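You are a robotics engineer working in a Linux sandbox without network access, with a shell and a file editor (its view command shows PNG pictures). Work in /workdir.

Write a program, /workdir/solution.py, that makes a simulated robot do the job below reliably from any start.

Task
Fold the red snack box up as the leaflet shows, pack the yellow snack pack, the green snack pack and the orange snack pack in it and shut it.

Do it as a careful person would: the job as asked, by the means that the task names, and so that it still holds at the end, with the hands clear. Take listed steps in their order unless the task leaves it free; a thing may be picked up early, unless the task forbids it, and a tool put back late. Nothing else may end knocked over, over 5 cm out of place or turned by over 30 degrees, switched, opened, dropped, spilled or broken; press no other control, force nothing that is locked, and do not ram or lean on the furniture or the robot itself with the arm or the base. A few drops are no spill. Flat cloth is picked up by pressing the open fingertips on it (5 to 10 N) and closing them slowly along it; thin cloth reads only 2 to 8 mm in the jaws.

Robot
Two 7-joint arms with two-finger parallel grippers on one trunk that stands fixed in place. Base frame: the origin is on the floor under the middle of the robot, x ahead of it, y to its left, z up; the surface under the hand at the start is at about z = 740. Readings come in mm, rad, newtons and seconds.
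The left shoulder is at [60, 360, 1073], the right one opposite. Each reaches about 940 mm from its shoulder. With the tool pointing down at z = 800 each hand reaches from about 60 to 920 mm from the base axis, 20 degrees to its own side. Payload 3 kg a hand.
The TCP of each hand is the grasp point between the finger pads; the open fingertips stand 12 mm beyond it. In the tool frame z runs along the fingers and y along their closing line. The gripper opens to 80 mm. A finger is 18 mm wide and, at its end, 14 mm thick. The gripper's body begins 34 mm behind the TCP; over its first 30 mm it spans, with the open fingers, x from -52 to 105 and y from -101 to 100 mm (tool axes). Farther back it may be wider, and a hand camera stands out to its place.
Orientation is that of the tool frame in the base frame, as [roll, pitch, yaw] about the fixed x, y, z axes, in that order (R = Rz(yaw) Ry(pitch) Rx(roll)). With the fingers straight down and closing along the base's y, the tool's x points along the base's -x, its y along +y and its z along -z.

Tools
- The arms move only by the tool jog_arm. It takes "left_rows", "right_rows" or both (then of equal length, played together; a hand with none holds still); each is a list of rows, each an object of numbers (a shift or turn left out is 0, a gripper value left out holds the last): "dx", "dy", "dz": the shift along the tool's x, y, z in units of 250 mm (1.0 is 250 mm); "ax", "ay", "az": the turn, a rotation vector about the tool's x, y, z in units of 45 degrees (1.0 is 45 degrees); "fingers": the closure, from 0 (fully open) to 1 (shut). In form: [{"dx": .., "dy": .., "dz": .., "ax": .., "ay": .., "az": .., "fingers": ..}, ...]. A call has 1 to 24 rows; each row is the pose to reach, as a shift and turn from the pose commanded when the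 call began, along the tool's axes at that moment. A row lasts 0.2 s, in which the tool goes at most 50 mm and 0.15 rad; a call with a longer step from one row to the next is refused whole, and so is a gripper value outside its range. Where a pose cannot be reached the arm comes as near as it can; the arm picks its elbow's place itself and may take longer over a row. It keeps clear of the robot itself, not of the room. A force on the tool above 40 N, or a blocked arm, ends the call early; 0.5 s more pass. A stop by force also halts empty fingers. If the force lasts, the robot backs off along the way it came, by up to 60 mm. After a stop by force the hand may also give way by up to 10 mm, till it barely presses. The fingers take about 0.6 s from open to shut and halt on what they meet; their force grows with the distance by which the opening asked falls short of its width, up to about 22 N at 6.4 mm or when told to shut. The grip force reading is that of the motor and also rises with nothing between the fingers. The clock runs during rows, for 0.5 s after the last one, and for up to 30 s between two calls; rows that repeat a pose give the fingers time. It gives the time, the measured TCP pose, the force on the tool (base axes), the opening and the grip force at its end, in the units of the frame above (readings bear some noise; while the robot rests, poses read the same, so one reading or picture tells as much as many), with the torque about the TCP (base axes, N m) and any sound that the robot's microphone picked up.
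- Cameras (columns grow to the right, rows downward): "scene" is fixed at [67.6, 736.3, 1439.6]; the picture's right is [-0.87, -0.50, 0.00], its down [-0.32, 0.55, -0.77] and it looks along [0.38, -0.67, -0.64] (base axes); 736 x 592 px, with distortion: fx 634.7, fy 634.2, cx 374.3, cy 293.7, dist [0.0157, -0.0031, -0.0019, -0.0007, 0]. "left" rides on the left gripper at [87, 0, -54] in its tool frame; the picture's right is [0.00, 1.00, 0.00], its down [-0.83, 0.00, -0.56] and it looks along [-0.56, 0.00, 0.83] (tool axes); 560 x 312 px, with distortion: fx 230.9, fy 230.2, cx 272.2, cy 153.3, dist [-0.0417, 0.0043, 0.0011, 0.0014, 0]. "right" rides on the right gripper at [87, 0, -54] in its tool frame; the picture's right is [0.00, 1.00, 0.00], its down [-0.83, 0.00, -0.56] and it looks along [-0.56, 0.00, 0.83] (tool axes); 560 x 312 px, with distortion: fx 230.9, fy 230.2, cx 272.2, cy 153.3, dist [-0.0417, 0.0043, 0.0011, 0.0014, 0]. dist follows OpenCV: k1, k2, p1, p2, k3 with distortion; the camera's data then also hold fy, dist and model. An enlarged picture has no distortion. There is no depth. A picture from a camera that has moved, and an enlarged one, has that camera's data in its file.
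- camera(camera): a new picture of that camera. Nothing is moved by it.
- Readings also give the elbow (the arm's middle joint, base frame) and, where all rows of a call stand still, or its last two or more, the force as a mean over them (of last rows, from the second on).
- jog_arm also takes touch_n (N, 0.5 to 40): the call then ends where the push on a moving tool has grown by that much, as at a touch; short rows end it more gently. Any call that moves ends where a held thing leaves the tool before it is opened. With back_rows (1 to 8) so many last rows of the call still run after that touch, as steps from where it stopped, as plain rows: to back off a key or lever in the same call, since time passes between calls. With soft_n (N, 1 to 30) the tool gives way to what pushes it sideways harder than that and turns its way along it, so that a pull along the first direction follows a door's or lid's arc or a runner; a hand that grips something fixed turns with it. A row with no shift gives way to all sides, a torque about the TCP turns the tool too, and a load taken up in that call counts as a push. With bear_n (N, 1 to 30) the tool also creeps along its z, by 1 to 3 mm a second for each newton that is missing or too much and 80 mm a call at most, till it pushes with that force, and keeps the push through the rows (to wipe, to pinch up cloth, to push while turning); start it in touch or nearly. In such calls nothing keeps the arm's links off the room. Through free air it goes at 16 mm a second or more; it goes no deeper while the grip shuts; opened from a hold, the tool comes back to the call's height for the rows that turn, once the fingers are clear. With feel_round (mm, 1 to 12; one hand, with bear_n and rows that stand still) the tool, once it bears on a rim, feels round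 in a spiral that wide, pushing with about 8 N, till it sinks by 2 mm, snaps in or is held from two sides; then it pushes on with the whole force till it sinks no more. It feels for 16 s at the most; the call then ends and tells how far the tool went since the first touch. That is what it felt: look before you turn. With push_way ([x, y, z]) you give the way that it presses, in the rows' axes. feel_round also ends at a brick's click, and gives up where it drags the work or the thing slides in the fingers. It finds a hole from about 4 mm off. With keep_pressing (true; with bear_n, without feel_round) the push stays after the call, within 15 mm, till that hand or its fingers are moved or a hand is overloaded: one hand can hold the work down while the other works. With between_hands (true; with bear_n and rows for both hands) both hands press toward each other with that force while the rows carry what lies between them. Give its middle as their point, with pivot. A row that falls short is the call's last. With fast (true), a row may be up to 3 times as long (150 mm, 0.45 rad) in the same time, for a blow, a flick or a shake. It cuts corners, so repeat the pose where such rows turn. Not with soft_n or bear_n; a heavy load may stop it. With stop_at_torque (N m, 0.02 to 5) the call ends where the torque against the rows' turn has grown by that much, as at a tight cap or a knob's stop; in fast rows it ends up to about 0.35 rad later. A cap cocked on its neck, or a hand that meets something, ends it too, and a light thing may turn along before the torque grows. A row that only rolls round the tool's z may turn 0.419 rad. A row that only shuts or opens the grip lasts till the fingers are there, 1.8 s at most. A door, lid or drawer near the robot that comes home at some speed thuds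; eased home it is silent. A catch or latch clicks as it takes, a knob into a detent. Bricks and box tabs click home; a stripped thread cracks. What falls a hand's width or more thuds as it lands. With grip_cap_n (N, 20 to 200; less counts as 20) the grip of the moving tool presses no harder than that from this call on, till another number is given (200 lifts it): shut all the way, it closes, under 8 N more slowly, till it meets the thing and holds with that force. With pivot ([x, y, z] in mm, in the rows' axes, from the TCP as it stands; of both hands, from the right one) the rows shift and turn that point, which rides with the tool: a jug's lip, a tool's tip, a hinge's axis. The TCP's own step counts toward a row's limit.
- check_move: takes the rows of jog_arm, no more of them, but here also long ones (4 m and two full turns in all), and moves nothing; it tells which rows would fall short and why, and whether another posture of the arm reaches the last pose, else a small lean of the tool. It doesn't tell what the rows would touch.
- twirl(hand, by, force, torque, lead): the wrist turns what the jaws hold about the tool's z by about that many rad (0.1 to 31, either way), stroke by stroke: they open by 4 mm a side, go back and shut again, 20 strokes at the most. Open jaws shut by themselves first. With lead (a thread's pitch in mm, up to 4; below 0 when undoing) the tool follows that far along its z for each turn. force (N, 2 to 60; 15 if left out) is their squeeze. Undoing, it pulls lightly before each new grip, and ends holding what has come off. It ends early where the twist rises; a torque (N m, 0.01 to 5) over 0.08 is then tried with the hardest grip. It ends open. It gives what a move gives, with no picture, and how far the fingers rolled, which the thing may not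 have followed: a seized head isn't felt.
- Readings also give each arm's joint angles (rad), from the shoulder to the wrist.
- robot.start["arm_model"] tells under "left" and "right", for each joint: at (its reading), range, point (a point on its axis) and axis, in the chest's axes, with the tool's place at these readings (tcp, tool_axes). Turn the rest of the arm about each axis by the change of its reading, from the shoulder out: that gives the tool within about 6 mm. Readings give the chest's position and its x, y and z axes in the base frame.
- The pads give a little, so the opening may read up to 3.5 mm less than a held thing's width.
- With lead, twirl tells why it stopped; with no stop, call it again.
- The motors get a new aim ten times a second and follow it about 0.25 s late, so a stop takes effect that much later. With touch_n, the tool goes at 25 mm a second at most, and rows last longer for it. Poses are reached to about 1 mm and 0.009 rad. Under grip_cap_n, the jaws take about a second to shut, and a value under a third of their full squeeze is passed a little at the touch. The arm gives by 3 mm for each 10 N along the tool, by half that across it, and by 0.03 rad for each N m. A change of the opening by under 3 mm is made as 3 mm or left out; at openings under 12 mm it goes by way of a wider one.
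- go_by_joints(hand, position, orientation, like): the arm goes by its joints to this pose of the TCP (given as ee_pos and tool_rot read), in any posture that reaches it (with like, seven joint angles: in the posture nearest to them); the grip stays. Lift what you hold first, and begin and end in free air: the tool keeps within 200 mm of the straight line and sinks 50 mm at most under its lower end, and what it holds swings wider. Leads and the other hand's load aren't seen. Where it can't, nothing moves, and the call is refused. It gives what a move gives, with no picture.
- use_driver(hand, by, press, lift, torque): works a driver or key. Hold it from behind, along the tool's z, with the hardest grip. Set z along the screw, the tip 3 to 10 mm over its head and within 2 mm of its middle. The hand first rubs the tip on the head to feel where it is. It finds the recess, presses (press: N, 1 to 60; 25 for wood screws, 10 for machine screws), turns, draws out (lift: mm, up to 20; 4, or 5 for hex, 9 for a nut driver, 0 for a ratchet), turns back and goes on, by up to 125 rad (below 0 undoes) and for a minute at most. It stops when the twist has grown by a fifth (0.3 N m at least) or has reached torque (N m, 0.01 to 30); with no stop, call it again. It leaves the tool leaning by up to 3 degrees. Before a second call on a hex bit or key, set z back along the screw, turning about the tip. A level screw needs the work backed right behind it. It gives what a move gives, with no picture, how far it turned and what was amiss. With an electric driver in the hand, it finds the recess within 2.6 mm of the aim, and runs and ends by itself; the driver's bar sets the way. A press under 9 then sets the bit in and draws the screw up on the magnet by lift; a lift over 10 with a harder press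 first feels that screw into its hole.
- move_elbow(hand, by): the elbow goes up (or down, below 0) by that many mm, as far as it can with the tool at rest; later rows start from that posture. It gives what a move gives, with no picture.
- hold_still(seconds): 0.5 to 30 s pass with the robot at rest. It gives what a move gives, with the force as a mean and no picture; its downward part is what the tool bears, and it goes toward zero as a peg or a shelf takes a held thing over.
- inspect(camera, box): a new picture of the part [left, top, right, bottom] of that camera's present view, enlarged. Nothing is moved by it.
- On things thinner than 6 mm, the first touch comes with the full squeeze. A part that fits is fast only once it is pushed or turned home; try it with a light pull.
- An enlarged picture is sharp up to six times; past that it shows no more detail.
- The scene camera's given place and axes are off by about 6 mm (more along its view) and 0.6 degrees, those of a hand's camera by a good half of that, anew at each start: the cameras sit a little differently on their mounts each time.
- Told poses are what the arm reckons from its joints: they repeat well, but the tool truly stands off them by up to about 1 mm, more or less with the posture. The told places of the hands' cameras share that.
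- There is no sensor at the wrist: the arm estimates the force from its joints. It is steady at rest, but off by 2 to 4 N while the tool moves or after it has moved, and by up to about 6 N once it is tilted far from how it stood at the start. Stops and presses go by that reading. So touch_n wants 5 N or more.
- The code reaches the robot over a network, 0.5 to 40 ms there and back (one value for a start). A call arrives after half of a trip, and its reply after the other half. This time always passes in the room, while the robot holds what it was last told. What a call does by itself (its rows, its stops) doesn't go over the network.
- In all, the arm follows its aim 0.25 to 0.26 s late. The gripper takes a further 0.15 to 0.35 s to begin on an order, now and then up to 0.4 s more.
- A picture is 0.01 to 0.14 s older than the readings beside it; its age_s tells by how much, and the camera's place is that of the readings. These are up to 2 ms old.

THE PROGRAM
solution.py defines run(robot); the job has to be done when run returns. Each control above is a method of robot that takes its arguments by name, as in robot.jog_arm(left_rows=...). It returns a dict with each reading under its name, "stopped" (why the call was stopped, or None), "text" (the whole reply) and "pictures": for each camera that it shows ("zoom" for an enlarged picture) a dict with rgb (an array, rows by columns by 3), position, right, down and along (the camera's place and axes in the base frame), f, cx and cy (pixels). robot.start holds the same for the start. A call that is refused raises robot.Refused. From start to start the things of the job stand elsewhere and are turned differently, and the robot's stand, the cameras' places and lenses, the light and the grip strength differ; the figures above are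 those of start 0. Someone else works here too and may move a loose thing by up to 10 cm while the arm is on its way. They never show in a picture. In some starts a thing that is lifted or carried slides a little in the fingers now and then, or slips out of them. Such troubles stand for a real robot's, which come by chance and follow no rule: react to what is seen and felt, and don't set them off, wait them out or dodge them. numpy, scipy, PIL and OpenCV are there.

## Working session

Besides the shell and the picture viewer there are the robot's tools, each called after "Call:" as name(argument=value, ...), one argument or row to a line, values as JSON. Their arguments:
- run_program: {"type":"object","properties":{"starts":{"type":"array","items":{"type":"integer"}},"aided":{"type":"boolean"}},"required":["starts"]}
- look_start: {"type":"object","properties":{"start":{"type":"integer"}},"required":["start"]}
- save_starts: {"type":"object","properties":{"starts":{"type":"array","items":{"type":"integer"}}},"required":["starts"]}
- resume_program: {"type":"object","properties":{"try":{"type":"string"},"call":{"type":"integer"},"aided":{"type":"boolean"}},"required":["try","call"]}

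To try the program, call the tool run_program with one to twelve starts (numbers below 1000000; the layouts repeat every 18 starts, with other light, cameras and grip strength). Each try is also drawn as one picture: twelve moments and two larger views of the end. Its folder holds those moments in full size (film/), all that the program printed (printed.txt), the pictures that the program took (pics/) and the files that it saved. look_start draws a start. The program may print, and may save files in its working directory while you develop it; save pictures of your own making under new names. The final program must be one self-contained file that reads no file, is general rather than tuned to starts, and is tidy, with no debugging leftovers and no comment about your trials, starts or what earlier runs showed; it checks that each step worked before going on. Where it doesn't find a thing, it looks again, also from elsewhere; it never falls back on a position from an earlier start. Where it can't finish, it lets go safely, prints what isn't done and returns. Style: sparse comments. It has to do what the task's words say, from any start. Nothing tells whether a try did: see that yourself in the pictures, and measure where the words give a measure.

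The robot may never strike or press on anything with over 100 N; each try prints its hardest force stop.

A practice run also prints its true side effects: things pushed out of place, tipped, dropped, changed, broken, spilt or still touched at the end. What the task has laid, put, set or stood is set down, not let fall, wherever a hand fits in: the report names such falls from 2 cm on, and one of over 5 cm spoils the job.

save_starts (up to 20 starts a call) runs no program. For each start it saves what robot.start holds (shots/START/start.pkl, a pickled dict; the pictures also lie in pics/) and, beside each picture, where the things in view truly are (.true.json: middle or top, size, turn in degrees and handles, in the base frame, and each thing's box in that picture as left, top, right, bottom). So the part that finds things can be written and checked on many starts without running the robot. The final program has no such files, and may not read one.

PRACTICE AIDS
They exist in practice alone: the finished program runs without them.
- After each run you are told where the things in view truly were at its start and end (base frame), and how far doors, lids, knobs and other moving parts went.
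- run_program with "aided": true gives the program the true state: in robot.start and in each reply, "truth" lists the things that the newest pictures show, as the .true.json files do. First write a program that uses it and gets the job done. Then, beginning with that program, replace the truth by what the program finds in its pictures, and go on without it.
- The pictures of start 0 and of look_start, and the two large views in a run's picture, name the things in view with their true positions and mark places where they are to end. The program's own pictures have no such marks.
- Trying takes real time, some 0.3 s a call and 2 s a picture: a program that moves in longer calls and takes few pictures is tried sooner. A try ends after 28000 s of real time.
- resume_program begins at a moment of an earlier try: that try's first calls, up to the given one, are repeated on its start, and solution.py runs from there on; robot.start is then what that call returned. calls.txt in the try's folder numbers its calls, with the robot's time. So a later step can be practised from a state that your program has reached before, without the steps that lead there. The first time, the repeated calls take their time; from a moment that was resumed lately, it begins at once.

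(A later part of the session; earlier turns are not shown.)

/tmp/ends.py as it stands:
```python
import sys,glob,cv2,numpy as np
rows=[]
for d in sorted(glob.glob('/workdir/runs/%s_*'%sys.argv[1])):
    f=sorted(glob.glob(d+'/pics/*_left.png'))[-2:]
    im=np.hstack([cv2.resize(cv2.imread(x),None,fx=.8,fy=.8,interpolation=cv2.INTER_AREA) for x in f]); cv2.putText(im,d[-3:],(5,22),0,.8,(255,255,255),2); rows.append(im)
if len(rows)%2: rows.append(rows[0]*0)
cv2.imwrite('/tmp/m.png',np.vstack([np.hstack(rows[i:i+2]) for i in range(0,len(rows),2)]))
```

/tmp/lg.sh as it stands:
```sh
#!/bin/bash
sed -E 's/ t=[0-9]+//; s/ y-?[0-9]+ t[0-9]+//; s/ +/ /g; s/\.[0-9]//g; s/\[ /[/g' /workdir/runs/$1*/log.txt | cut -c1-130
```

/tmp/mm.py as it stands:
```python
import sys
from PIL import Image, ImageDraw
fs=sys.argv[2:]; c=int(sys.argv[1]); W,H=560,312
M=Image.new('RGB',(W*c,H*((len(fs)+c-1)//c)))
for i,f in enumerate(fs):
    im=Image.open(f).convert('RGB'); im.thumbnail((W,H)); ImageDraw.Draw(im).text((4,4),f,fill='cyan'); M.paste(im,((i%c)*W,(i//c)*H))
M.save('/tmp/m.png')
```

View /tmp/m.png

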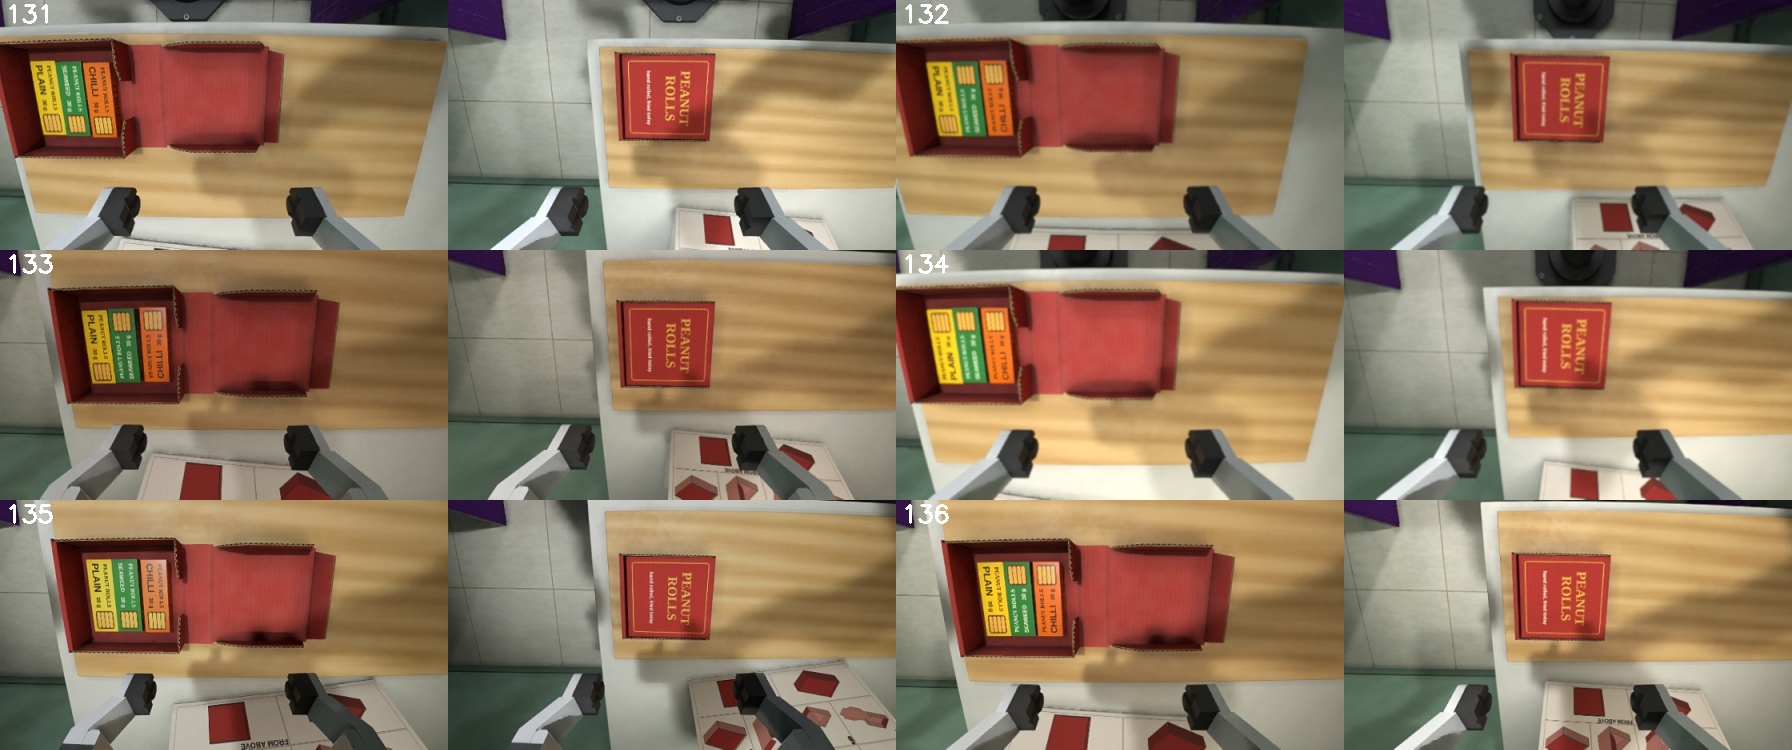

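Call:
run_program(
  starts=[137,138,139,140,141,142],
)

```text
start 137: the program ran to its end; ended at 940 s after 444 calls; force stops 0; side effects: none; picture: runs/105_start137/film.png
truly, at the start (base frame, mm): red snack box middle [445.0, 163.0, 753.0], turned 0.0 degrees; yellow snack pack middle [532.0, -175.0, 762.0], turned 108.0 degrees; red snack box inside top [445.0, 165.0, 755.0], turned 0.0 degrees; green snack pack middle [445.0, -130.0, 762.0], turned -92.0 degrees; red snack box right side middle [556.0, 163.0, 753.0], turned to 0.0 degrees (shut 90.0, open 0.0); red snack box right back ear middle [556.0, 279.0, 753.0], turned to 0.0 degrees (shut 90.0, open 0.0); order box board middle [445.0, 170.0, 746.0], turned -90.0 degrees; red snack box back wall middle [445.0, 280.0, 753.0], turned to -0.0 degrees (shut 90.0, open 0.0); red snack box right front ear middle [556.0, 46.0, 753.0], turned to -0.0 degrees (shut 90.0, open 0.0); red snack box front wall middle [445.0, 47.0, 753.0], turned to -0.0 degrees (shut 90.0, open 0.0); order box leaflet middle [789.0, 137.0, 873.0], turned -90.0 degrees; red snack box wall top middle [445.0, 19.0, 753.0], turned to -0.0 degrees (shut 90.0, open 0.0); red snack box left side middle [334.0, 163.0, 753.0], turned to 0.0 degrees (shut 90.0, open 0.0); red snack box inner wall middle [445.0, -8.0, 753.0], turned to 0.0 degrees (shut 90.0, open 0.0); red snack box right lid wing middle [546.0, 394.0, 753.0], turned to 0.0 degrees (shut 90.0, open 0.0); red snack box left back ear middle [334.0, 279.0, 753.0], turned to 0.0 degrees (shut 90.0, open 0.0)
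truly, at the end (base frame, mm): red snack box inside top [450.0, -77.0, 755.0], turned 0.0 degrees; red snack box wall top middle [450.0, -167.0, 803.0], turned to 84.6 degrees (shut 90.0, open 0.0); red snack box front wall middle [450.0, -170.0, 778.0], turned to 89.4 degrees (shut 90.0, open 0.0); red snack box inner wall middle [450.0, -163.0, 779.0], turned to 94.6 degrees (shut 90.0, open 0.0); red snack box lid flap middle [450.0, -159.0, 776.0], turned to 85.2 degrees (shut 90.0, open 0.0); red snack box lid middle [450.0, -71.0, 799.0], turned to 94.5 degrees (shut 90.0, open 0.0); red snack box left side middle [364.0, -78.0, 778.0], turned to 91.4 degrees (shut 90.0, open 0.0); red snack box left lid wing middle [369.0, -74.0, 780.0], turned to 92.1 degrees (shut 90.0, open 0.0); red snack box right side middle [536.0, -79.0, 778.0], turned to 90.4 degrees (shut 90.0, open 0.0); red snack box right lid wing middle [531.0, -74.0, 780.0], turned to 94.5 degrees (shut 90.0, open 0.0); order box board middle [445.0, 170.0, 746.0], turned -90.0 degrees; red snack box back wall middle [451.0, 14.0, 778.0], turned to 87.6 degrees (shut 90.0, open 0.0)
truly, parts that move: red snack box right side turns from 90 (shut) to 0 (open) degrees: 0 at the start, 0 to 155 on the way, 90.4 at the end; red snack box right back ear turns from 90 (shut) to 0 (open) degrees: 0 at the start, -59.8 to 153.5 on the way, 89.5 at the end; red snack box back wall turns from 90 (shut) to 0 (open) degrees: -0 at the start, -1 to 90.5 on the way, 87.6 at the end; red snack box right front ear turns from 90 (shut) to 0 (open) degrees: -0 at the start, -52.4 to 153.5 on the way, 89.6 at the end; red snack box front wall turns from 90 (shut) to 0 (open) degrees: -0 at the start, -0 to 90.5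 on the way, 89.4 at the end; red snack box wall top turns from 90 (shut) to 0 (open) degrees: -0 at the start, -0.1 to 98.7 on the way, 84.6 at the end; red snack box left side turns from 90 (shut) to 0 (open) degrees: 0 at the start, 0 to 158.6 on the way, 91.4 at the end; red snack box inner wall turns from 90 (shut) to 0 (open) degrees: 0 at the start, -0.4 to 102.2 on the way, 94.6 at the end

start 138: the program ran to its end; ended at 934 s after 444 calls; force stops 1, the hardest at 40 N; side effects: none; picture: runs/105_start138/film.png
truly, at the start (base frame, mm): red snack box middle [445.0, 113.0, 753.0], turned 0.0 degrees; yellow snack pack middle [591.0, -181.0, 762.0], turned -33.0 degrees; red snack box inside top [445.0, 115.0, 755.0], turned 0.0 degrees; green snack pack middle [465.0, -183.0, 762.0], turned -86.0 degrees; orange snack pack middle [345.0, -207.0, 762.0], turned 96.0 degrees; red snack box right back ear middle [556.0, 229.0, 753.0], turned to 0.0 degrees (shut 90.0, open 0.0); red snack box right lid wing middle [546.0, 344.0, 753.0], turned to 0.0 degrees (shut 90.0, open 0.0); red snack box right side middle [556.0, 113.0, 753.0], turned to 0.0 degrees (shut 90.0, open 0.0); red snack box back wall middle [445.0, 230.0, 753.0], turned to -0.0 degrees (shut 90.0, open 0.0); red snack box lid middle [445.0, 341.0, 753.0], turned to 0.0 degrees (shut 90.0, open 0.0); red snack box inner wall middle [445.0, -58.0, 753.0], turned to 0.0 degrees (shut 90.0, open 0.0); order box board middle [445.0, 120.0, 746.0], turned -90.0 degrees; order box leaflet middle [814.0, 12.0, 873.0], turned -91.0 degrees; red snack box lid flap middle [445.0, 447.0, 753.0], turned to 0.0 degrees (shut 90.0, open 0.0); red snack box wall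 top middle [445.0, -31.0, 753.0], turned to -0.0 degrees (shut 90.0, open 0.0); red snack box front wall middle [445.0, -3.0, 753.0], turned to -0.0 degrees (shut 90.0, open 0.0)
truly, at the end (base frame, mm): red snack box wall top middle [454.0, -172.0, 803.0], turned to 85.3 degrees (shut 90.0, open 0.0); red snack box front wall middle [454.0, -175.0, 778.0], turned to 89.4 degrees (shut 90.0, open 0.0); red snack box lid flap middle [454.0, -163.0, 787.0], turned to 88.2 degrees (shut 90.0, open 0.0); red snack box inner wall middle [454.0, -168.0, 779.0], turned to 93.8 degrees (shut 90.0, open 0.0); red snack box lid middle [456.0, -76.0, 805.0], turned to 91.1 degrees (shut 90.0, open 0.0); red snack box left lid wing middle [374.0, -79.0, 786.0], turned to 92.3 degrees (shut 90.0, open 0.0); red snack box left side middle [370.0, -82.0, 778.0], turned to 91.4 degrees (shut 90.0, open 0.0); red snack box right side middle [542.0, -84.0, 778.0], turned to 90.3 degrees (shut 90.0, open 0.0); red snack box back wall middle [457.0, 10.0, 778.0], turned to 87.3 degrees (shut 90.0, open 0.0)
truly, parts that move: red snack box right back ear turns from 90 (shut) to 0 (open) degrees: 0 at the start, -59.5 to 152.5 on the way, 89.4 at the end; red snack box right lid wing turns from 90 (shut) to 0 (open) degrees: 0 at the start, 0 to 162.1 on the way, 94 at the end; red snack box right side turns from 90 (shut) to 0 (open) degrees: 0 at the start, 0 to 154.9 on the way, 90.3 at the end; red snack box back wall turns from 90 (shut) to 0 (open) degrees: -0 at the start, -0.9 to 90.5 on the way, 87.3 at the end; red snack box lid turns from 90 (shut) to 0 (open) degrees: 0 at the start, -1.5 to 91.7 on the way, 91.1 at the end; red snack box inner wall turns from 90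 (shut) to 0 (open) degrees: 0 at the start, -0.5 to 101.6 on the way, 93.8 at the end; red snack box lid flap turns from 90 (shut) to 0 (open) degrees: 0 at the start, 0 to 130.4 on the way, 88.2 at the end; red snack box wall top turns from 90 (shut) to 0 (open) degrees: -0 at the start, -0.1 to 98.3 on the way, 85.3 at the end
draw the blank clear: stopped in row 14 (left hand): the force on the tool passed its limit at 40 N (the readings are from after the stop); the commanded pose is now the measured one

start 139: the program ran to its end; ended at 1019 s after 479 calls; force stops 0; side effects: none; picture: runs/105_start139/film.png
truly, at the start (base frame, mm): red snack box middle [494.0, 160.0, 753.0], turned 0.0 degrees; yellow snack pack middle [626.0, -181.0, 762.0], turned 88.0 degrees; red snack box inside top [494.0, 161.0, 755.0], turned 0.0 degrees; green snack pack middle [449.0, -106.0, 762.0], turned 128.0 degrees; orange snack pack middle [335.0, -67.0, 762.0], turned -98.0 degrees; red snack box back wall middle [494.0, 276.0, 753.0], turned to -0.0 degrees (shut 90.0, open 0.0); order box board middle [494.0, 166.0, 746.0], turned -90.0 degrees; red snack box right back ear middle [605.0, 275.0, 753.0], turned to 0.0 degrees (shut 90.0, open 0.0); red snack box right side middle [605.0, 159.0, 753.0], turned to 0.0 degrees (shut 90.0, open 0.0); red snack box left back ear middle [383.0, 276.0, 753.0], turned to 0.0 degrees (shut 90.0, open 0.0); red snack box left side middle [383.0, 160.0, 753.0], turned to 0.0 degrees (shut 90.0, open 0.0); red snack box lid middle [494.0, 387.0, 753.0], turned to 0.0 degrees (shut 90.0, open 0.0); red snack box front wall middle [494.0, 43.0, 753.0], turned to -0.0 degrees (shut 90.0, open 0.0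); red snack box right lid wing middle [595.0, 390.0, 753.0], turned to 0.0 degrees (shut 90.0, open 0.0); red snack box right front ear middle [605.0, 42.0, 753.0], turned to -0.0 degrees (shut 90.0, open 0.0); red snack box wall top middle [494.0, 15.0, 753.0], turned to -0.0 degrees (shut 90.0, open 0.0)
truly, at the end (base frame, mm): red snack box inside top [426.0, -79.0, 755.0], turned 0.0 degrees; red snack box wall top middle [426.0, -169.0, 803.0], turned to 85.7 degrees (shut 90.0, open 0.0); red snack box front wall middle [426.0, -172.0, 778.0], turned to 89.4 degrees (shut 90.0, open 0.0); red snack box inner wall middle [426.0, -165.0, 779.0], turned to 93.4 degrees (shut 90.0, open 0.0); red snack box lid flap middle [426.0, -161.0, 778.0], turned to 87.6 degrees (shut 90.0, open 0.0); red snack box lid middle [426.0, -75.0, 800.0], turned to 92.5 degrees (shut 90.0, open 0.0); red snack box right side middle [512.0, -81.0, 778.0], turned to 90.5 degrees (shut 90.0, open 0.0); red snack box left lid wing middle [345.0, -77.0, 781.0], turned to 91.9 degrees (shut 90.0, open 0.0); red snack box left side middle [340.0, -80.0, 778.0], turned to 91.1 degrees (shut 90.0, open 0.0); order box board middle [494.0, 166.0, 746.0], turned -90.0 degrees; red snack box back wall middle [427.0, 12.0, 778.0], turned to 89.1 degrees (shut 90.0, open 0.0)
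truly, parts that move: red snack box back wall turns from 90 (shut) to 0 (open) degrees: -0 at the start, -0.6 to 90.5 on the way, 89.1 at the end; red snack box right back ear turns from 90 (shut) to 0 (open) degrees: 0 at the start, -60.2 to 153.2 on the way, 89.5 at the end; red snack box right side turns from 90 (shut) to 0 (open) degrees: 0 at the start, 0 to 155.1 on the way, 90.5 at the end; red snack box left back ear turns from 90 (shut) to 0 (open) degrees: 0 at the start, -71.1 to 152.7 on the way, 89.6 at the end; red snack box left side turns from 90 (shut) to 0 (open) degrees: 0 at the start, 0 to 158.6 on the way, 91.1 at the end; red snack box lid turns from 90 (shut) to 0 (open) degrees: 0 at the start, -3.2 to 92.5 on the way, 92.5 at the end; red snack box front wall turns from 90 (shut) to 0 (open) degrees: -0 at the start, -1.1 to 90.5 on the way, 89.4 at the end; red snack box right lid wing turns from 90 (shut) to 0 (open) degrees: 0 at the start, 0 to 162.7 on the way, 94.3 at the end
lock the front wall: the inner wall isn't upright between the fingers

start 140: the program ran to its end; ended at 967 s after 464 calls; force stops 0; side effects: none; picture: runs/105_start140/film.png
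truly, at the start (base frame, mm): red snack box middle [445.0, 163.0, 753.0], turned 0.0 degrees; yellow snack pack middle [536.0, -147.0, 762.0], turned 79.0 degrees; red snack box inside top [445.0, 165.0, 755.0], turned 0.0 degrees; green snack pack middle [458.0, -106.0, 762.0], turned -82.0 degrees; orange snack pack middle [310.0, -93.0, 762.0], turned 71.0 degrees; red snack box back wall middle [445.0, 280.0, 753.0], turned to -0.0 degrees (shut 90.0, open 0.0); red snack box right back ear middle [556.0, 279.0, 753.0], turned to 0.0 degrees (shut 90.0, open 0.0); red snack box right side middle [556.0, 164.0, 753.0], turned to 0.0 degrees (shut 90.0, open 0.0); order box board middle [445.0, 170.0, 746.0], turned -90.0 degrees; red snack box lid middle [445.0, 391.0, 753.0], turned to 0.0 degrees (shut 90.0, open 0.0); red snack box right lid wing middle [546.0, 394.0, 753.0], turned to 0.0 degrees (shut 90.0, open 0.0); red snack box left back ear middle [334.0, 279.0, 753.0], turned to 0.0 degrees (shut 90.0, open 0.0); red snack box left side middle [334.0, 163.0, 753.0], turned to 0.0 degrees (shut 90.0, open 0.0); red snack box front wall middle [445.0, 47.0, 753.0], turned to -0.0 degrees (shut 90.0, open 0.0); red snack box right front ear middle [556.0, 46.0, 753.0], turned to -0.0 degrees (shut 90.0, open 0.0); red snack box left lid wing middle [344.0, 394.0, 753.0], turned to 0.0 degrees (shut 90.0, open 0.0)
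truly, at the end (base frame, mm): red snack box inside top [454.0, -79.0, 755.0], turned -1.0 degrees; red snack box wall top middle [453.0, -169.0, 803.0], turned to 85.3 degrees (shut 90.0, open 0.0); red snack box front wall middle [453.0, -173.0, 778.0], turned to 89.4 degrees (shut 90.0, open 0.0); red snack box inner wall middle [453.0, -165.0, 779.0], turned to 93.8 degrees (shut 90.0, open 0.0); red snack box lid flap middle [453.0, -161.0, 777.0], turned to 86.3 degrees (shut 90.0, open 0.0); red snack box lid middle [454.0, -74.0, 800.0], turned to 93.6 degrees (shut 90.0, open 0.0); red snack box left side middle [368.0, -80.0, 778.0], turned to 91.4 degrees (shut 90.0, open 0.0); red snack box left lid wing middle [373.0, -76.0, 781.0], turned to 90.9 degrees (shut 90.0, open 0.0); red snack box right lid wing middle [534.0, -78.0, 781.0], turned to 96.5 degrees (shut 90.0, open 0.0); red snack box right side middle [541.0, -82.0, 778.0], turned to 90.5 degrees (shut 90.0, open 0.0); order box board middle [445.0, 170.0, 746.0], turned -90.0 degrees; red snack box back wall middle [455.0, 12.0, 778.0], turned to 88.0 degrees (shut 90.0, open 0.0)
truly, parts that move: red snack box back wall turns from 90 (shut) to 0 (open) degrees: -0 at the start, -0.3 to 90.5 on the way, 88 at the end; red snack box right back ear turns from 90 (shut) to 0 (open) degrees: 0 at the start, -60.6 to 151.9 on the way, 89.5 at the end; red snack box right side turns from 90 (shut) to 0 (open) degrees: 0 at the start, 0 to 155.3 on the way, 90.5 at the end; red snack box lid turns from 90 (shut) to 0 (open) degrees: 0 at the start, -1.3 to 93.6 on the way, 93.6 at the end; red snack box right lid wing turns from 90 (shut) to 0 (open) degrees: 0 at the start, 0 to 167.4 on the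 way, 96.5 at the end; red snack box left back ear turns from 90 (shut) to 0 (open) degrees: 0 at the start, -72.2 to 154.3 on the way, 89.5 at the end; red snack box left side turns from 90 (shut) to 0 (open) degrees: 0 at the start, 0 to 158.9 on the way, 91.4 at the end; red snack box front wall turns from 90 (shut) to 0 (open) degrees: -0 at the start, -0 to 90.5 on the way, 89.4 at the end
pack the orange pack: stopped in row 4 (right hand): the held thing left the tool; the commanded pose is now the measured one

start 141: the program ran to its end; ended at 979 s after 460 calls; force stops 1, the hardest at 40 N; side effects: none; picture: runs/105_start141/film.png
truly, at the start (base frame, mm): red snack box middle [445.0, 213.0, 753.0], turned 0.0 degrees; yellow snack pack middle [603.0, -126.0, 762.0], turned -65.0 degrees; red snack box inside top [445.0, 215.0, 755.0], turned 0.0 degrees; green snack pack middle [458.0, -53.0, 762.0], turned 3.0 degrees; orange snack pack middle [361.0, -113.0, 762.0], turned -90.0 degrees; red snack box back wall middle [445.0, 330.0, 753.0], turned to -0.0 degrees (shut 90.0, open 0.0); red snack box right back ear middle [556.0, 329.0, 753.0], turned to 0.0 degrees (shut 90.0, open 0.0); order box board middle [445.0, 220.0, 746.0], turned -90.0 degrees; red snack box right side middle [556.0, 214.0, 753.0], turned to 0.0 degrees (shut 90.0, open 0.0); red snack box lid middle [445.0, 441.0, 753.0], turned to 0.0 degrees (shut 90.0, open 0.0); red snack box left back ear middle [334.0, 329.0, 753.0], turned to 0.0 degrees (shut 90.0, open 0.0); red snack box right lid wing middle [546.0, 444.0, 753.0], turned to 0.0 degrees (shut 90.0, open 0.0); red snack box left side middle [334.0, 213.0, 753.0], turned to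 0.0 degrees (shut 90.0, open 0.0); red snack box left lid wing middle [344.0, 444.0, 753.0], turned to 0.0 degrees (shut 90.0, open 0.0); red snack box front wall middle [445.0, 97.0, 753.0], turned to -0.0 degrees (shut 90.0, open 0.0); red snack box right front ear middle [556.0, 96.0, 753.0], turned to -0.0 degrees (shut 90.0, open 0.0)
truly, at the end (base frame, mm): red snack box inside top [450.0, -48.0, 755.0], turned 0.0 degrees; red snack box wall top middle [449.0, -139.0, 803.0], turned to 86.6 degrees (shut 90.0, open 0.0); red snack box front wall middle [449.0, -142.0, 778.0], turned to 89.4 degrees (shut 90.0, open 0.0); red snack box inner wall middle [449.0, -135.0, 779.0], turned to 92.6 degrees (shut 90.0, open 0.0); red snack box lid flap middle [449.0, -130.0, 776.0], turned to 86.0 degrees (shut 90.0, open 0.0); red snack box lid middle [450.0, -44.0, 799.0], turned to 93.8 degrees (shut 90.0, open 0.0); order box board middle [445.0, 220.0, 746.0], turned -90.0 degrees; red snack box left side middle [364.0, -49.0, 778.0], turned to 91.4 degrees (shut 90.0, open 0.0); red snack box left lid wing middle [368.0, -46.0, 780.0], turned to 90.3 degrees (shut 90.0, open 0.0); red snack box right side middle [536.0, -51.0, 778.0], turned to 90.4 degrees (shut 90.0, open 0.0); red snack box right lid wing middle [530.0, -47.0, 780.0], turned to 95.7 degrees (shut 90.0, open 0.0)
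truly, parts that move: red snack box back wall turns from 90 (shut) to 0 (open) degrees: -0 at the start, -1.1 to 90.5 on the way, 88.2 at the end; red snack box right back ear turns from 90 (shut) to 0 (open) degrees: 0 at the start, -59.7 to 152.9 on the way, 89.8 at the end; red snack box right side turns from 90 (shut) to 0 (open) degrees: 0 at the start, 0 to 155 on the way, 90.4 at the end; red snack box lid turns from 90 (shut) to 0 (open) degrees: 0 at the start, -1.6 to 93.8 on the way, 93.8 at the end; red snack box left back ear turns from 90 (shut) to 0 (open) degrees: 0 at the start, -71 to 153.8 on the way, 89.5 at the end; red snack box right lid wing turns from 90 (shut) to 0 (open) degrees: 0 at the start, 0 to 165.3 on the way, 95.7 at the end; red snack box left side turns from 90 (shut) to 0 (open) degrees: 0 at the start, 0 to 158.5 on the way, 91.4 at the end; red snack box left lid wing turns from 90 (shut) to 0 (open) degrees: 0 at the start, 0 to 160.1 on the way, 90.3 at the end
pack the green pack: stopped in row 1 (right hand): the force on the tool passed its limit at 40 N (the readings are from after the stop); the commanded pose is now the measured one

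start 142: the program ran to its end; ended at 976 s after 463 calls; force stops 0; side effects: none; picture: runs/105_start142/film.png
truly, at the start (base frame, mm): red snack box middle [445.0, 113.0, 753.0], turned 0.0 degrees; yellow snack pack middle [574.0, -183.0, 762.0], turned -148.0 degrees; red snack box inside top [445.0, 115.0, 755.0], turned 0.0 degrees; green snack pack middle [445.0, -180.0, 762.0], turned -92.0 degrees; orange snack pack middle [353.0, -150.0, 762.0], turned -53.0 degrees; red snack box right back ear middle [556.0, 229.0, 753.0], turned to 0.0 degrees (shut 90.0, open 0.0); red snack box back wall middle [445.0, 230.0, 753.0], turned to -0.0 degrees (shut 90.0, open 0.0); red snack box inner wall middle [445.0, -58.0, 753.0], turned to 0.0 degrees (shut 90.0, open 0.0); red snack box right lid wing middle [546.0, 344.0, 753.0], turned to 0.0 degrees (shut 90.0, open 0.0); red snack box right side middle [556.0, 113.0, 753.0], turned to 0.0 degrees (shut 90.0, open 0.0); red snack box lid middle [445.0, 341.0, 753.0], turned to 0.0 degrees (shut 90.0, open 0.0); order box board middle [445.0, 120.0, 746.0], turned -90.0 degrees; red snack box wall top middle [445.0, -31.0, 753.0], turned to -0.0 degrees (shut 90.0, open 0.0); red snack box left back ear middle [334.0, 229.0, 753.0], turned to 0.0 degrees (shut 90.0, open 0.0); red snack box right front ear middle [556.0, -4.0, 753.0], turned to -0.0 degrees (shut 90.0, open 0.0); red snack box front wall middle [445.0, -3.0, 753.0], turned to -0.0 degrees (shut 90.0, open 0.0)
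truly, at the end (base frame, mm): red snack box inside top [455.0, -77.0, 755.0], turned 0.0 degrees; red snack box wall top middle [455.0, -167.0, 803.0], turned to 85.3 degrees (shut 90.0, open 0.0); red snack box front wall middle [455.0, -171.0, 778.0], turned to 89.4 degrees (shut 90.0, open 0.0); red snack box inner wall middle [455.0, -164.0, 779.0], turned to 93.8 degrees (shut 90.0, open 0.0); red snack box lid flap middle [455.0, -159.0, 776.0], turned to 86.0 degrees (shut 90.0, open 0.0); red snack box lid middle [455.0, -72.0, 799.0], turned to 93.9 degrees (shut 90.0, open 0.0); red snack box left side middle [369.0, -78.0, 778.0], turned to 91.4 degrees (shut 90.0, open 0.0); red snack box left lid wing middle [374.0, -74.0, 780.0], turned to 91.7 degrees (shut 90.0, open 0.0); red snack box right side middle [542.0, -79.0, 778.0], turned to 90.5 degrees (shut 90.0, open 0.0); red snack box back wall middle [456.0, 13.0, 778.0], turned to 88.2 degrees (shut 90.0, open 0.0)
truly, parts that move: red snack box right back ear turns from 90 (shut) to 0 (open) degrees: 0 at the start, -60.3 to 153.3 on the way, 89.5 at the end; red snack box back wall turns from 90 (shut) to 0 (open) degrees: -0 at the start, -1 to 90.5 on the way, 88.2 at the end; red snack box inner wall turns from 90 (shut) to 0 (open) degrees: 0 at the start, -0.4 to 100.5 on the way, 93.8 at the end; red snack box right lid wing turns from 90 (shut) to 0 (open) degrees: 0 at the start, 0 to 163.9 on the way, 95 at the end; red snack box right side turns from 90 (shut) to 0 (open) degrees: 0 at the start, 0 to 155.2 on the way, 90.5 at the end; red snack box lid turns from 90 (shut) to 0 (open) degrees: 0 at the start, -3.4 to 93.9 on the way, 93.9 at the end; red snack box wall top turns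 from 90 (shut) to 0 (open) degrees: -0 at the start, -0.1 to 98.5 on the way, 85.3 at the end; red snack box left back ear turns from 90 (shut) to 0 (open) degrees: 0 at the start, -71.1 to 153.5 on the way, 89.5 at the end
```

```bash
cd /workdir/runs; python3 /tmp/ends.py 105; ls 105_start138 105_start138/film; head -3 105_start141/calls.txt | cut -c1-200
```

```text
105_start138:
calls.txt
film
film.png
pics
printed.txt
solution.py

105_start138/film:
00_0s.png
01_34s.png
02_73s.png
03_102s.png
04_151s.png
05_219s.png
06_308s.png
07_426s.png
08_587s.png
09_686s.png
10_808s.png
11_934s.png
1 2.7 s go_by_joints
2 4.3 s go_by_joints
3 4.4 s camera
```

View /tmp/m.png

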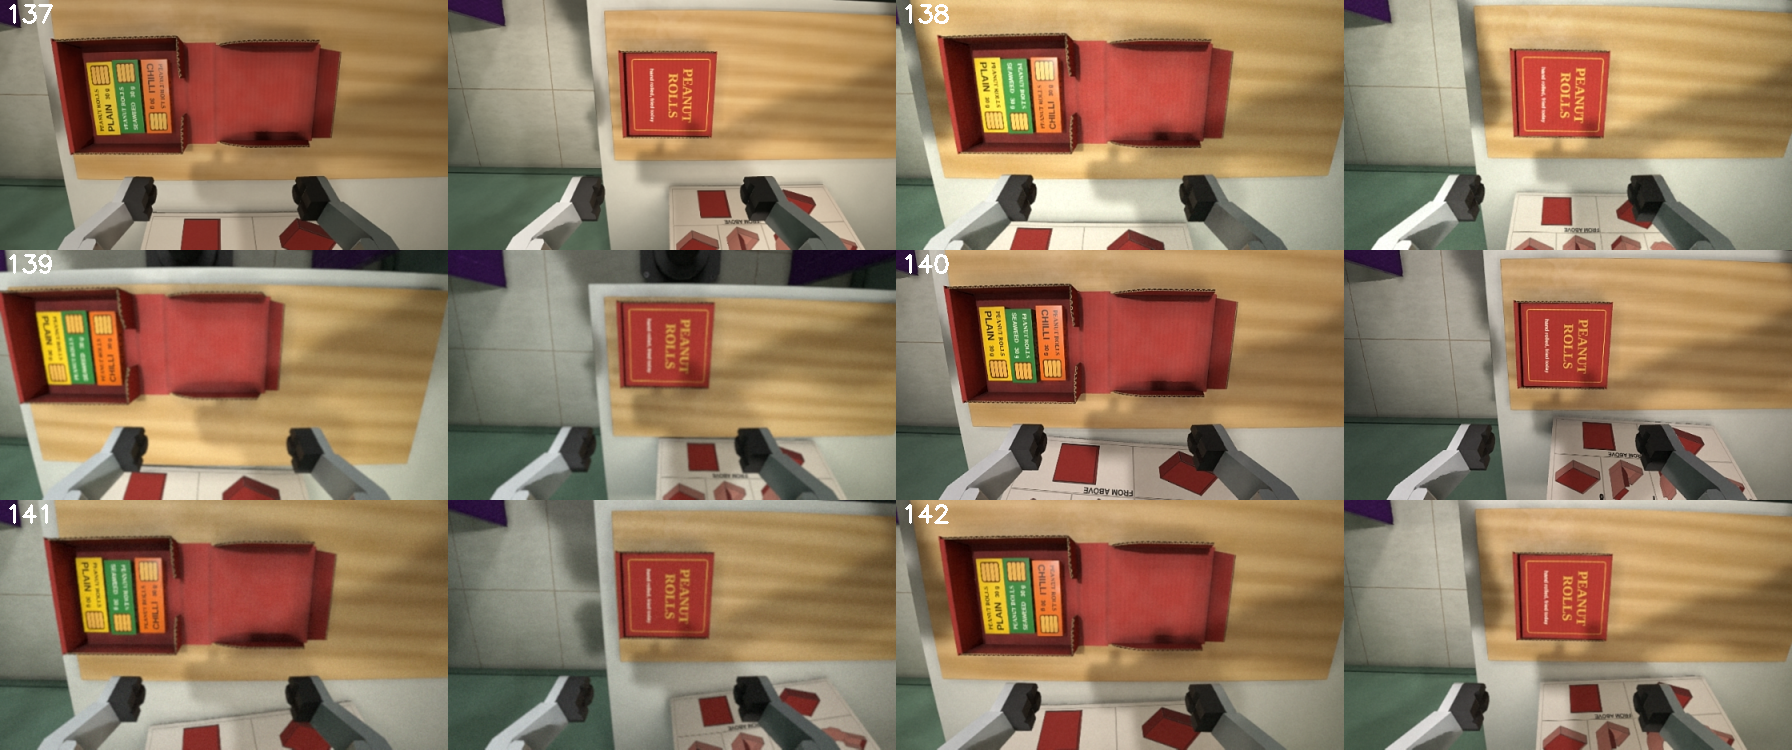

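View /workdir/runs/105_start138/film.png

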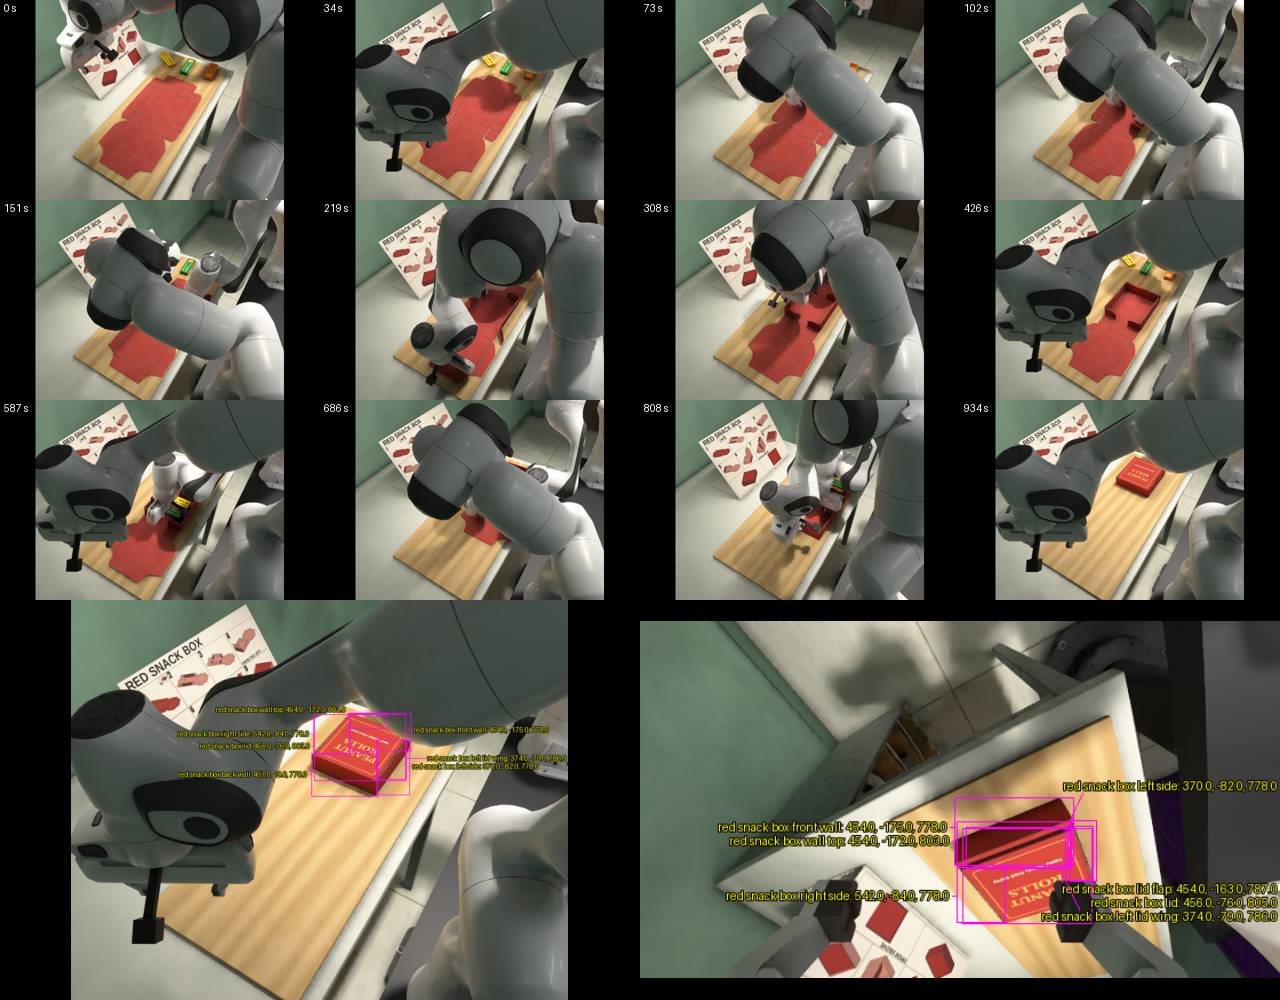

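```bash
cd /workdir/runs && awk '{printf "%s:%s%s ", $1, int($2), substr($4,1,1)}' 105_start141/calls.txt | fold -w 220 | sed -n 10,14p; ls 105_start141/pics/*.png | xargs -n1 basename | tr '\n' ' ' | sed 's/.png//g'; echo; ls 105_start139/pics/*.png | xargs -n1 basename | tr '\n' ' '| sed 's/.png//g'; echo; awk '$1>135 && $1<215 {printf "%s:%s%s ", $1, int($2), substr($4,1,1)}' 105_start139/calls.txt
```

```text
07j 240:507c 241:511g 242:514g 243:514c 244:516j 245:519j 246:521j 247:522j 248:527j 249:532j 250:534j 251:535j 252:537j 253:539j 254:541g 255:543j 256:543c 257:547j 258:549j 259:552j 260:553j 261:554j 262:556g 263:558j 
264:558c 265:561g 266:561c 267:563j 268:566j 269:568j 270:569j 271:573j 272:578j 273:580j 274:581j 275:582j 276:584j 277:585j 278:586j 279:589g 280:589c 281:592g 282:592c 283:594g 284:594c 285:597g 286:597c 287:599j 288:
602j 289:604j 290:606j 291:608j 292:613j 293:614j 294:616j 295:617j 296:618j 297:621g 298:623j 299:623c 300:627j 301:629j 302:631j 303:631j 304:633j 305:635g 306:637j 307:637c 308:640g 309:640c 310:642j 311:645j 312:647j
 313:649j 314:653j 315:658j 316:660j 317:661j 318:663j 319:664j 320:667g 321:668j 322:668c 323:673j 324:675j 325:676j 326:677j 327:678j 328:681g 329:683j 330:683c 331:687j 332:688j 333:690j 334:693j 335:694j 336:697j 337
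:698j 338:701g 339:704g 340:704c 341:706g 342:706c 343:712g 344:713j 345:715j 346:717j 347:720j 348:722j 349:724j 350:726j 351:729j 352:730j 353:733j 354:738j 355:742j 356:746h 357:749j 358:750j 359:752j 360:756g 361:757
000_left 000_right 000_scene 003_left 006_left 013_left 015_left 018_left 020_left 024_right 027_right 029_right 032_right 036_left 046_left 077_left 105_left 152_left 178_left 218_left 233_left 236_right 247_left 267_left 283_left 286_right 300_right 309_right 311_right 326_right 328_right 330_right 332_right 346_right 354_right 356_right 370_right 378_right 389_left 391_left 414_left 438_left 462_left 473_left 514_left 
000_left 000_right 000_scene 003_left 006_left 013_left 015_left 018_left 020_left 024_right 027_right 029_right 032_right 036_left 046_left 056_left 086_left 114_left 160_left 184_left 222_left 226_right 229_left 273_left 288_left 291_right 302_left 321_left 337_left 341_right 354_right 363_right 365_right 379_right 387_right 389_right 403_right 411_right 422_left 445_left 468_left 492_left 533_left 
136:298j 137:300j 138:304h 139:307j 140:308j 141:309j 142:314j 143:315j 144:316j 145:318j 146:319g 147:321j 148:324g 149:326j 150:326c 151:331g 152:332j 153:335j 154:336j 155:339j 156:341j 157:343j 158:345j 159:348j 160:350j 161:354j 162:355j 163:357j 164:358j 165:359j 166:360j 167:361j 168:363j 169:364j 170:365j 171:366j 172:367j 173:368j 174:369j 175:370j 176:370j 177:373j 178:375j 179:376j 180:377j 181:381g 182:382j 183:384j 184:389g 185:389c 186:393g 187:395g 188:395c 189:399g 190:402g 191:402c 192:407g 193:409j 194:411j 195:413j 196:416j 197:418j 198:419j 199:421j 200:425j 201:427j 202:430j 203:432j 204:433j 205:434j 206:435j 207:436j 208:438j 209:439j 210:440j 211:441j 212:441j 213:443j 214:444j 
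```

View /workdir/dev/leaflet.png

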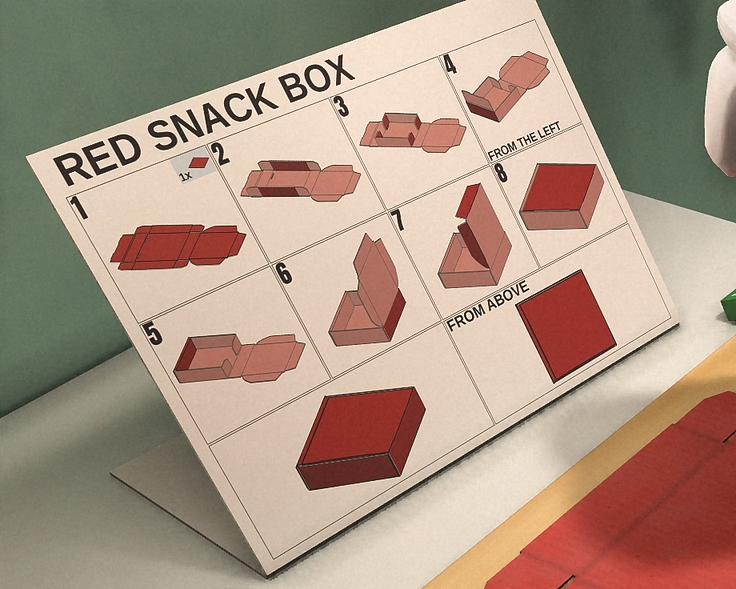

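```bash
cd /workdir/runs && python3 /tmp/mm.py 2 105_start139/pics/184_left.png 105_start139/pics/222_left.png; cd ../dev; cat b.sh; for d in ../runs/10[0-3]_start*; do echo $(basename $d) $(/tmp/lg.sh $(basename $d)/ 2>/dev/null; sed -n '/=== lock/,/^roll/p' $d/log.txt | grep -E "^(52|out|under|55|90) " | sed -E 's/^(\w+) .* t[0-9]+ ?/\1:/' | head -5); done
```

```text
#!/bin/bash
# b.sh [run step] [until]: debug build, optionally resuming a step of a run
cd /workdir/dev
cat lib.py see.py fold.py pack.py lid.py job.py dbg.py main.py > ../solution.py
if [ -n "$1" ]; then
  d=$(ls -d ../runs/$1* | head -1)
  echo "RESUME = $(grep "'step': '$2" $d/states.txt | head -1 | cut -c8-)" >> ../solution.py
  grep "=== $2" $d/log.txt $d/printed.txt -h -s
fi
[ -n "$3" ] && echo "UNTIL = '$3'" >> ../solution.py
python3 -m py_compile ../solution.py
100_start11 52:WT=10 out: under:WT=11 55: 90:
100_start14 52:FW=16 WT=53 IW=14 out:FW=0 WT=22 IW=-1 under:FW=8 WT=42 IW=7 55:FW=24 WT=52 IW=10 90:FW=63
100_start6 52:FW=17 WT=52 IW=14 52:FW=20 WT=53 IW=11 out:FW=5 WT=24 IW=1 under:FW=13 WT=36 IW=5 55:FW=27 WT=50 IW=9
100_start8 52:FW=16 WT=51 IW=13 out:FW=2 WT=22 IW=-0 under:FW=12 WT=37 IW=6 55:FW=26 WT=50 IW=10 out:FW=27 WT=24 IW=1
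101_start1 52:FW=17 WT=52 IW=14 out:FW=2 WT=22 IW=-1 under:FW=11 WT=38 IW=6 55:FW=26 WT=50 IW=9 90:FW=67 WT=46
101_start11 52:FW=18 WT=50 IW=14 out:FW=3 WT=21 IW=-1 under:FW=12 WT=36 IW=6 55:FW=27 WT=47 IW=9 90:FW=67 WT=44
101_start16 52:FW=17 WT=52 IW=14 out:FW=2 WT=21 IW=-1 under:FW=10 WT=39 IW=7 55:FW=26 WT=50 IW=10 90:FW=65 WT=48
101_start8 52:FW=45 WT=9 IW=8 out:FW=18 WT=1 IW=1 under:FW=32 WT=4 IW=4 55:FW=50 WT=7 IW=6 90:FW=88 WT=6
102_start10 52:FW=17 WT=51 IW=13 out:FW=2 WT=22 IW=-1 under:FW=11 WT=38 IW=6 55:FW=26 WT=50 IW=10 90:FW=67 WT=46
102_start12 52:FW=17 WT=51 IW=13 out:FW=3 WT=21 IW=-1 under:FW=10 WT=39 IW=7 55:FW=26 WT=49 IW=10 90:FW=66 WT=46
102_start2 52:FW=19 WT=47 IW=15 out:FW=4 WT=19 IW=1 under:FW=13 WT=34 IW=7 55:FW=29 WT=43 IW=10 90:FW=68 WT=41
102_start5 52:FW=18 WT=50 IW=14 out:FW=4 WT=21 IW=-0 under:FW=12 WT=37 IW=6 55:FW=28 WT=47 IW=9 90:FW=69 WT=44
103_start10 52:FW=17 WT=52 IW=13 out:FW=2 WT=22 IW=-1 under:FW=11 WT=38 IW=6 55:FW=25 WT=50 IW=10 90:FW=66 WT=46
103_start17 52:FW=19 WT=48 IW=14 out:FW=4 WT=20 IW=-0 under:FW=12 WT=35 IW=6 55:FW=29 WT=45 IW=9 90:FW=68 WT=43
103_start3 52:FW=18 WT=49 IW=14 out:FW=4 WT=20 IW=-0 under:FW=12 WT=36 IW=6 55:FW=28 WT=46 IW=10 90:FW=66 WT=45
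103_start7 52:FW=18 WT=50 IW=14 out:FW=3 WT=21 IW=-1 under:FW=12 WT=37 IW=6 55:FW=28 WT=47 IW=9 90:FW=68 WT=44
```

View /tmp/m.png

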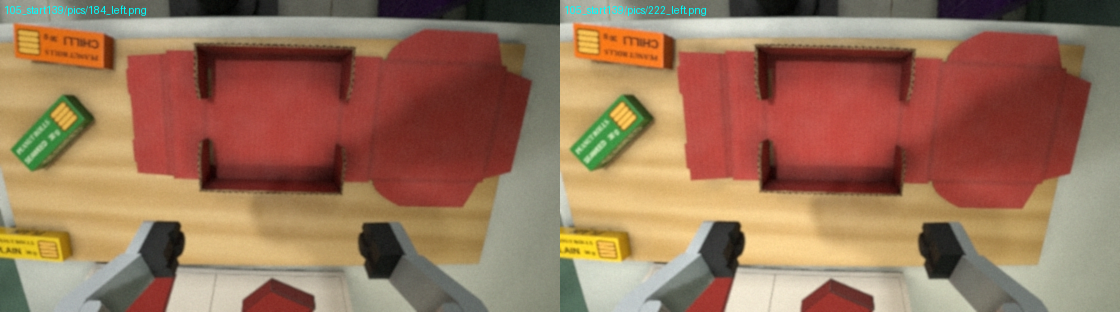

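```bash
cd /workdir && cmp solution.py dev/old/final7.py && echo same
```

```text
same
```

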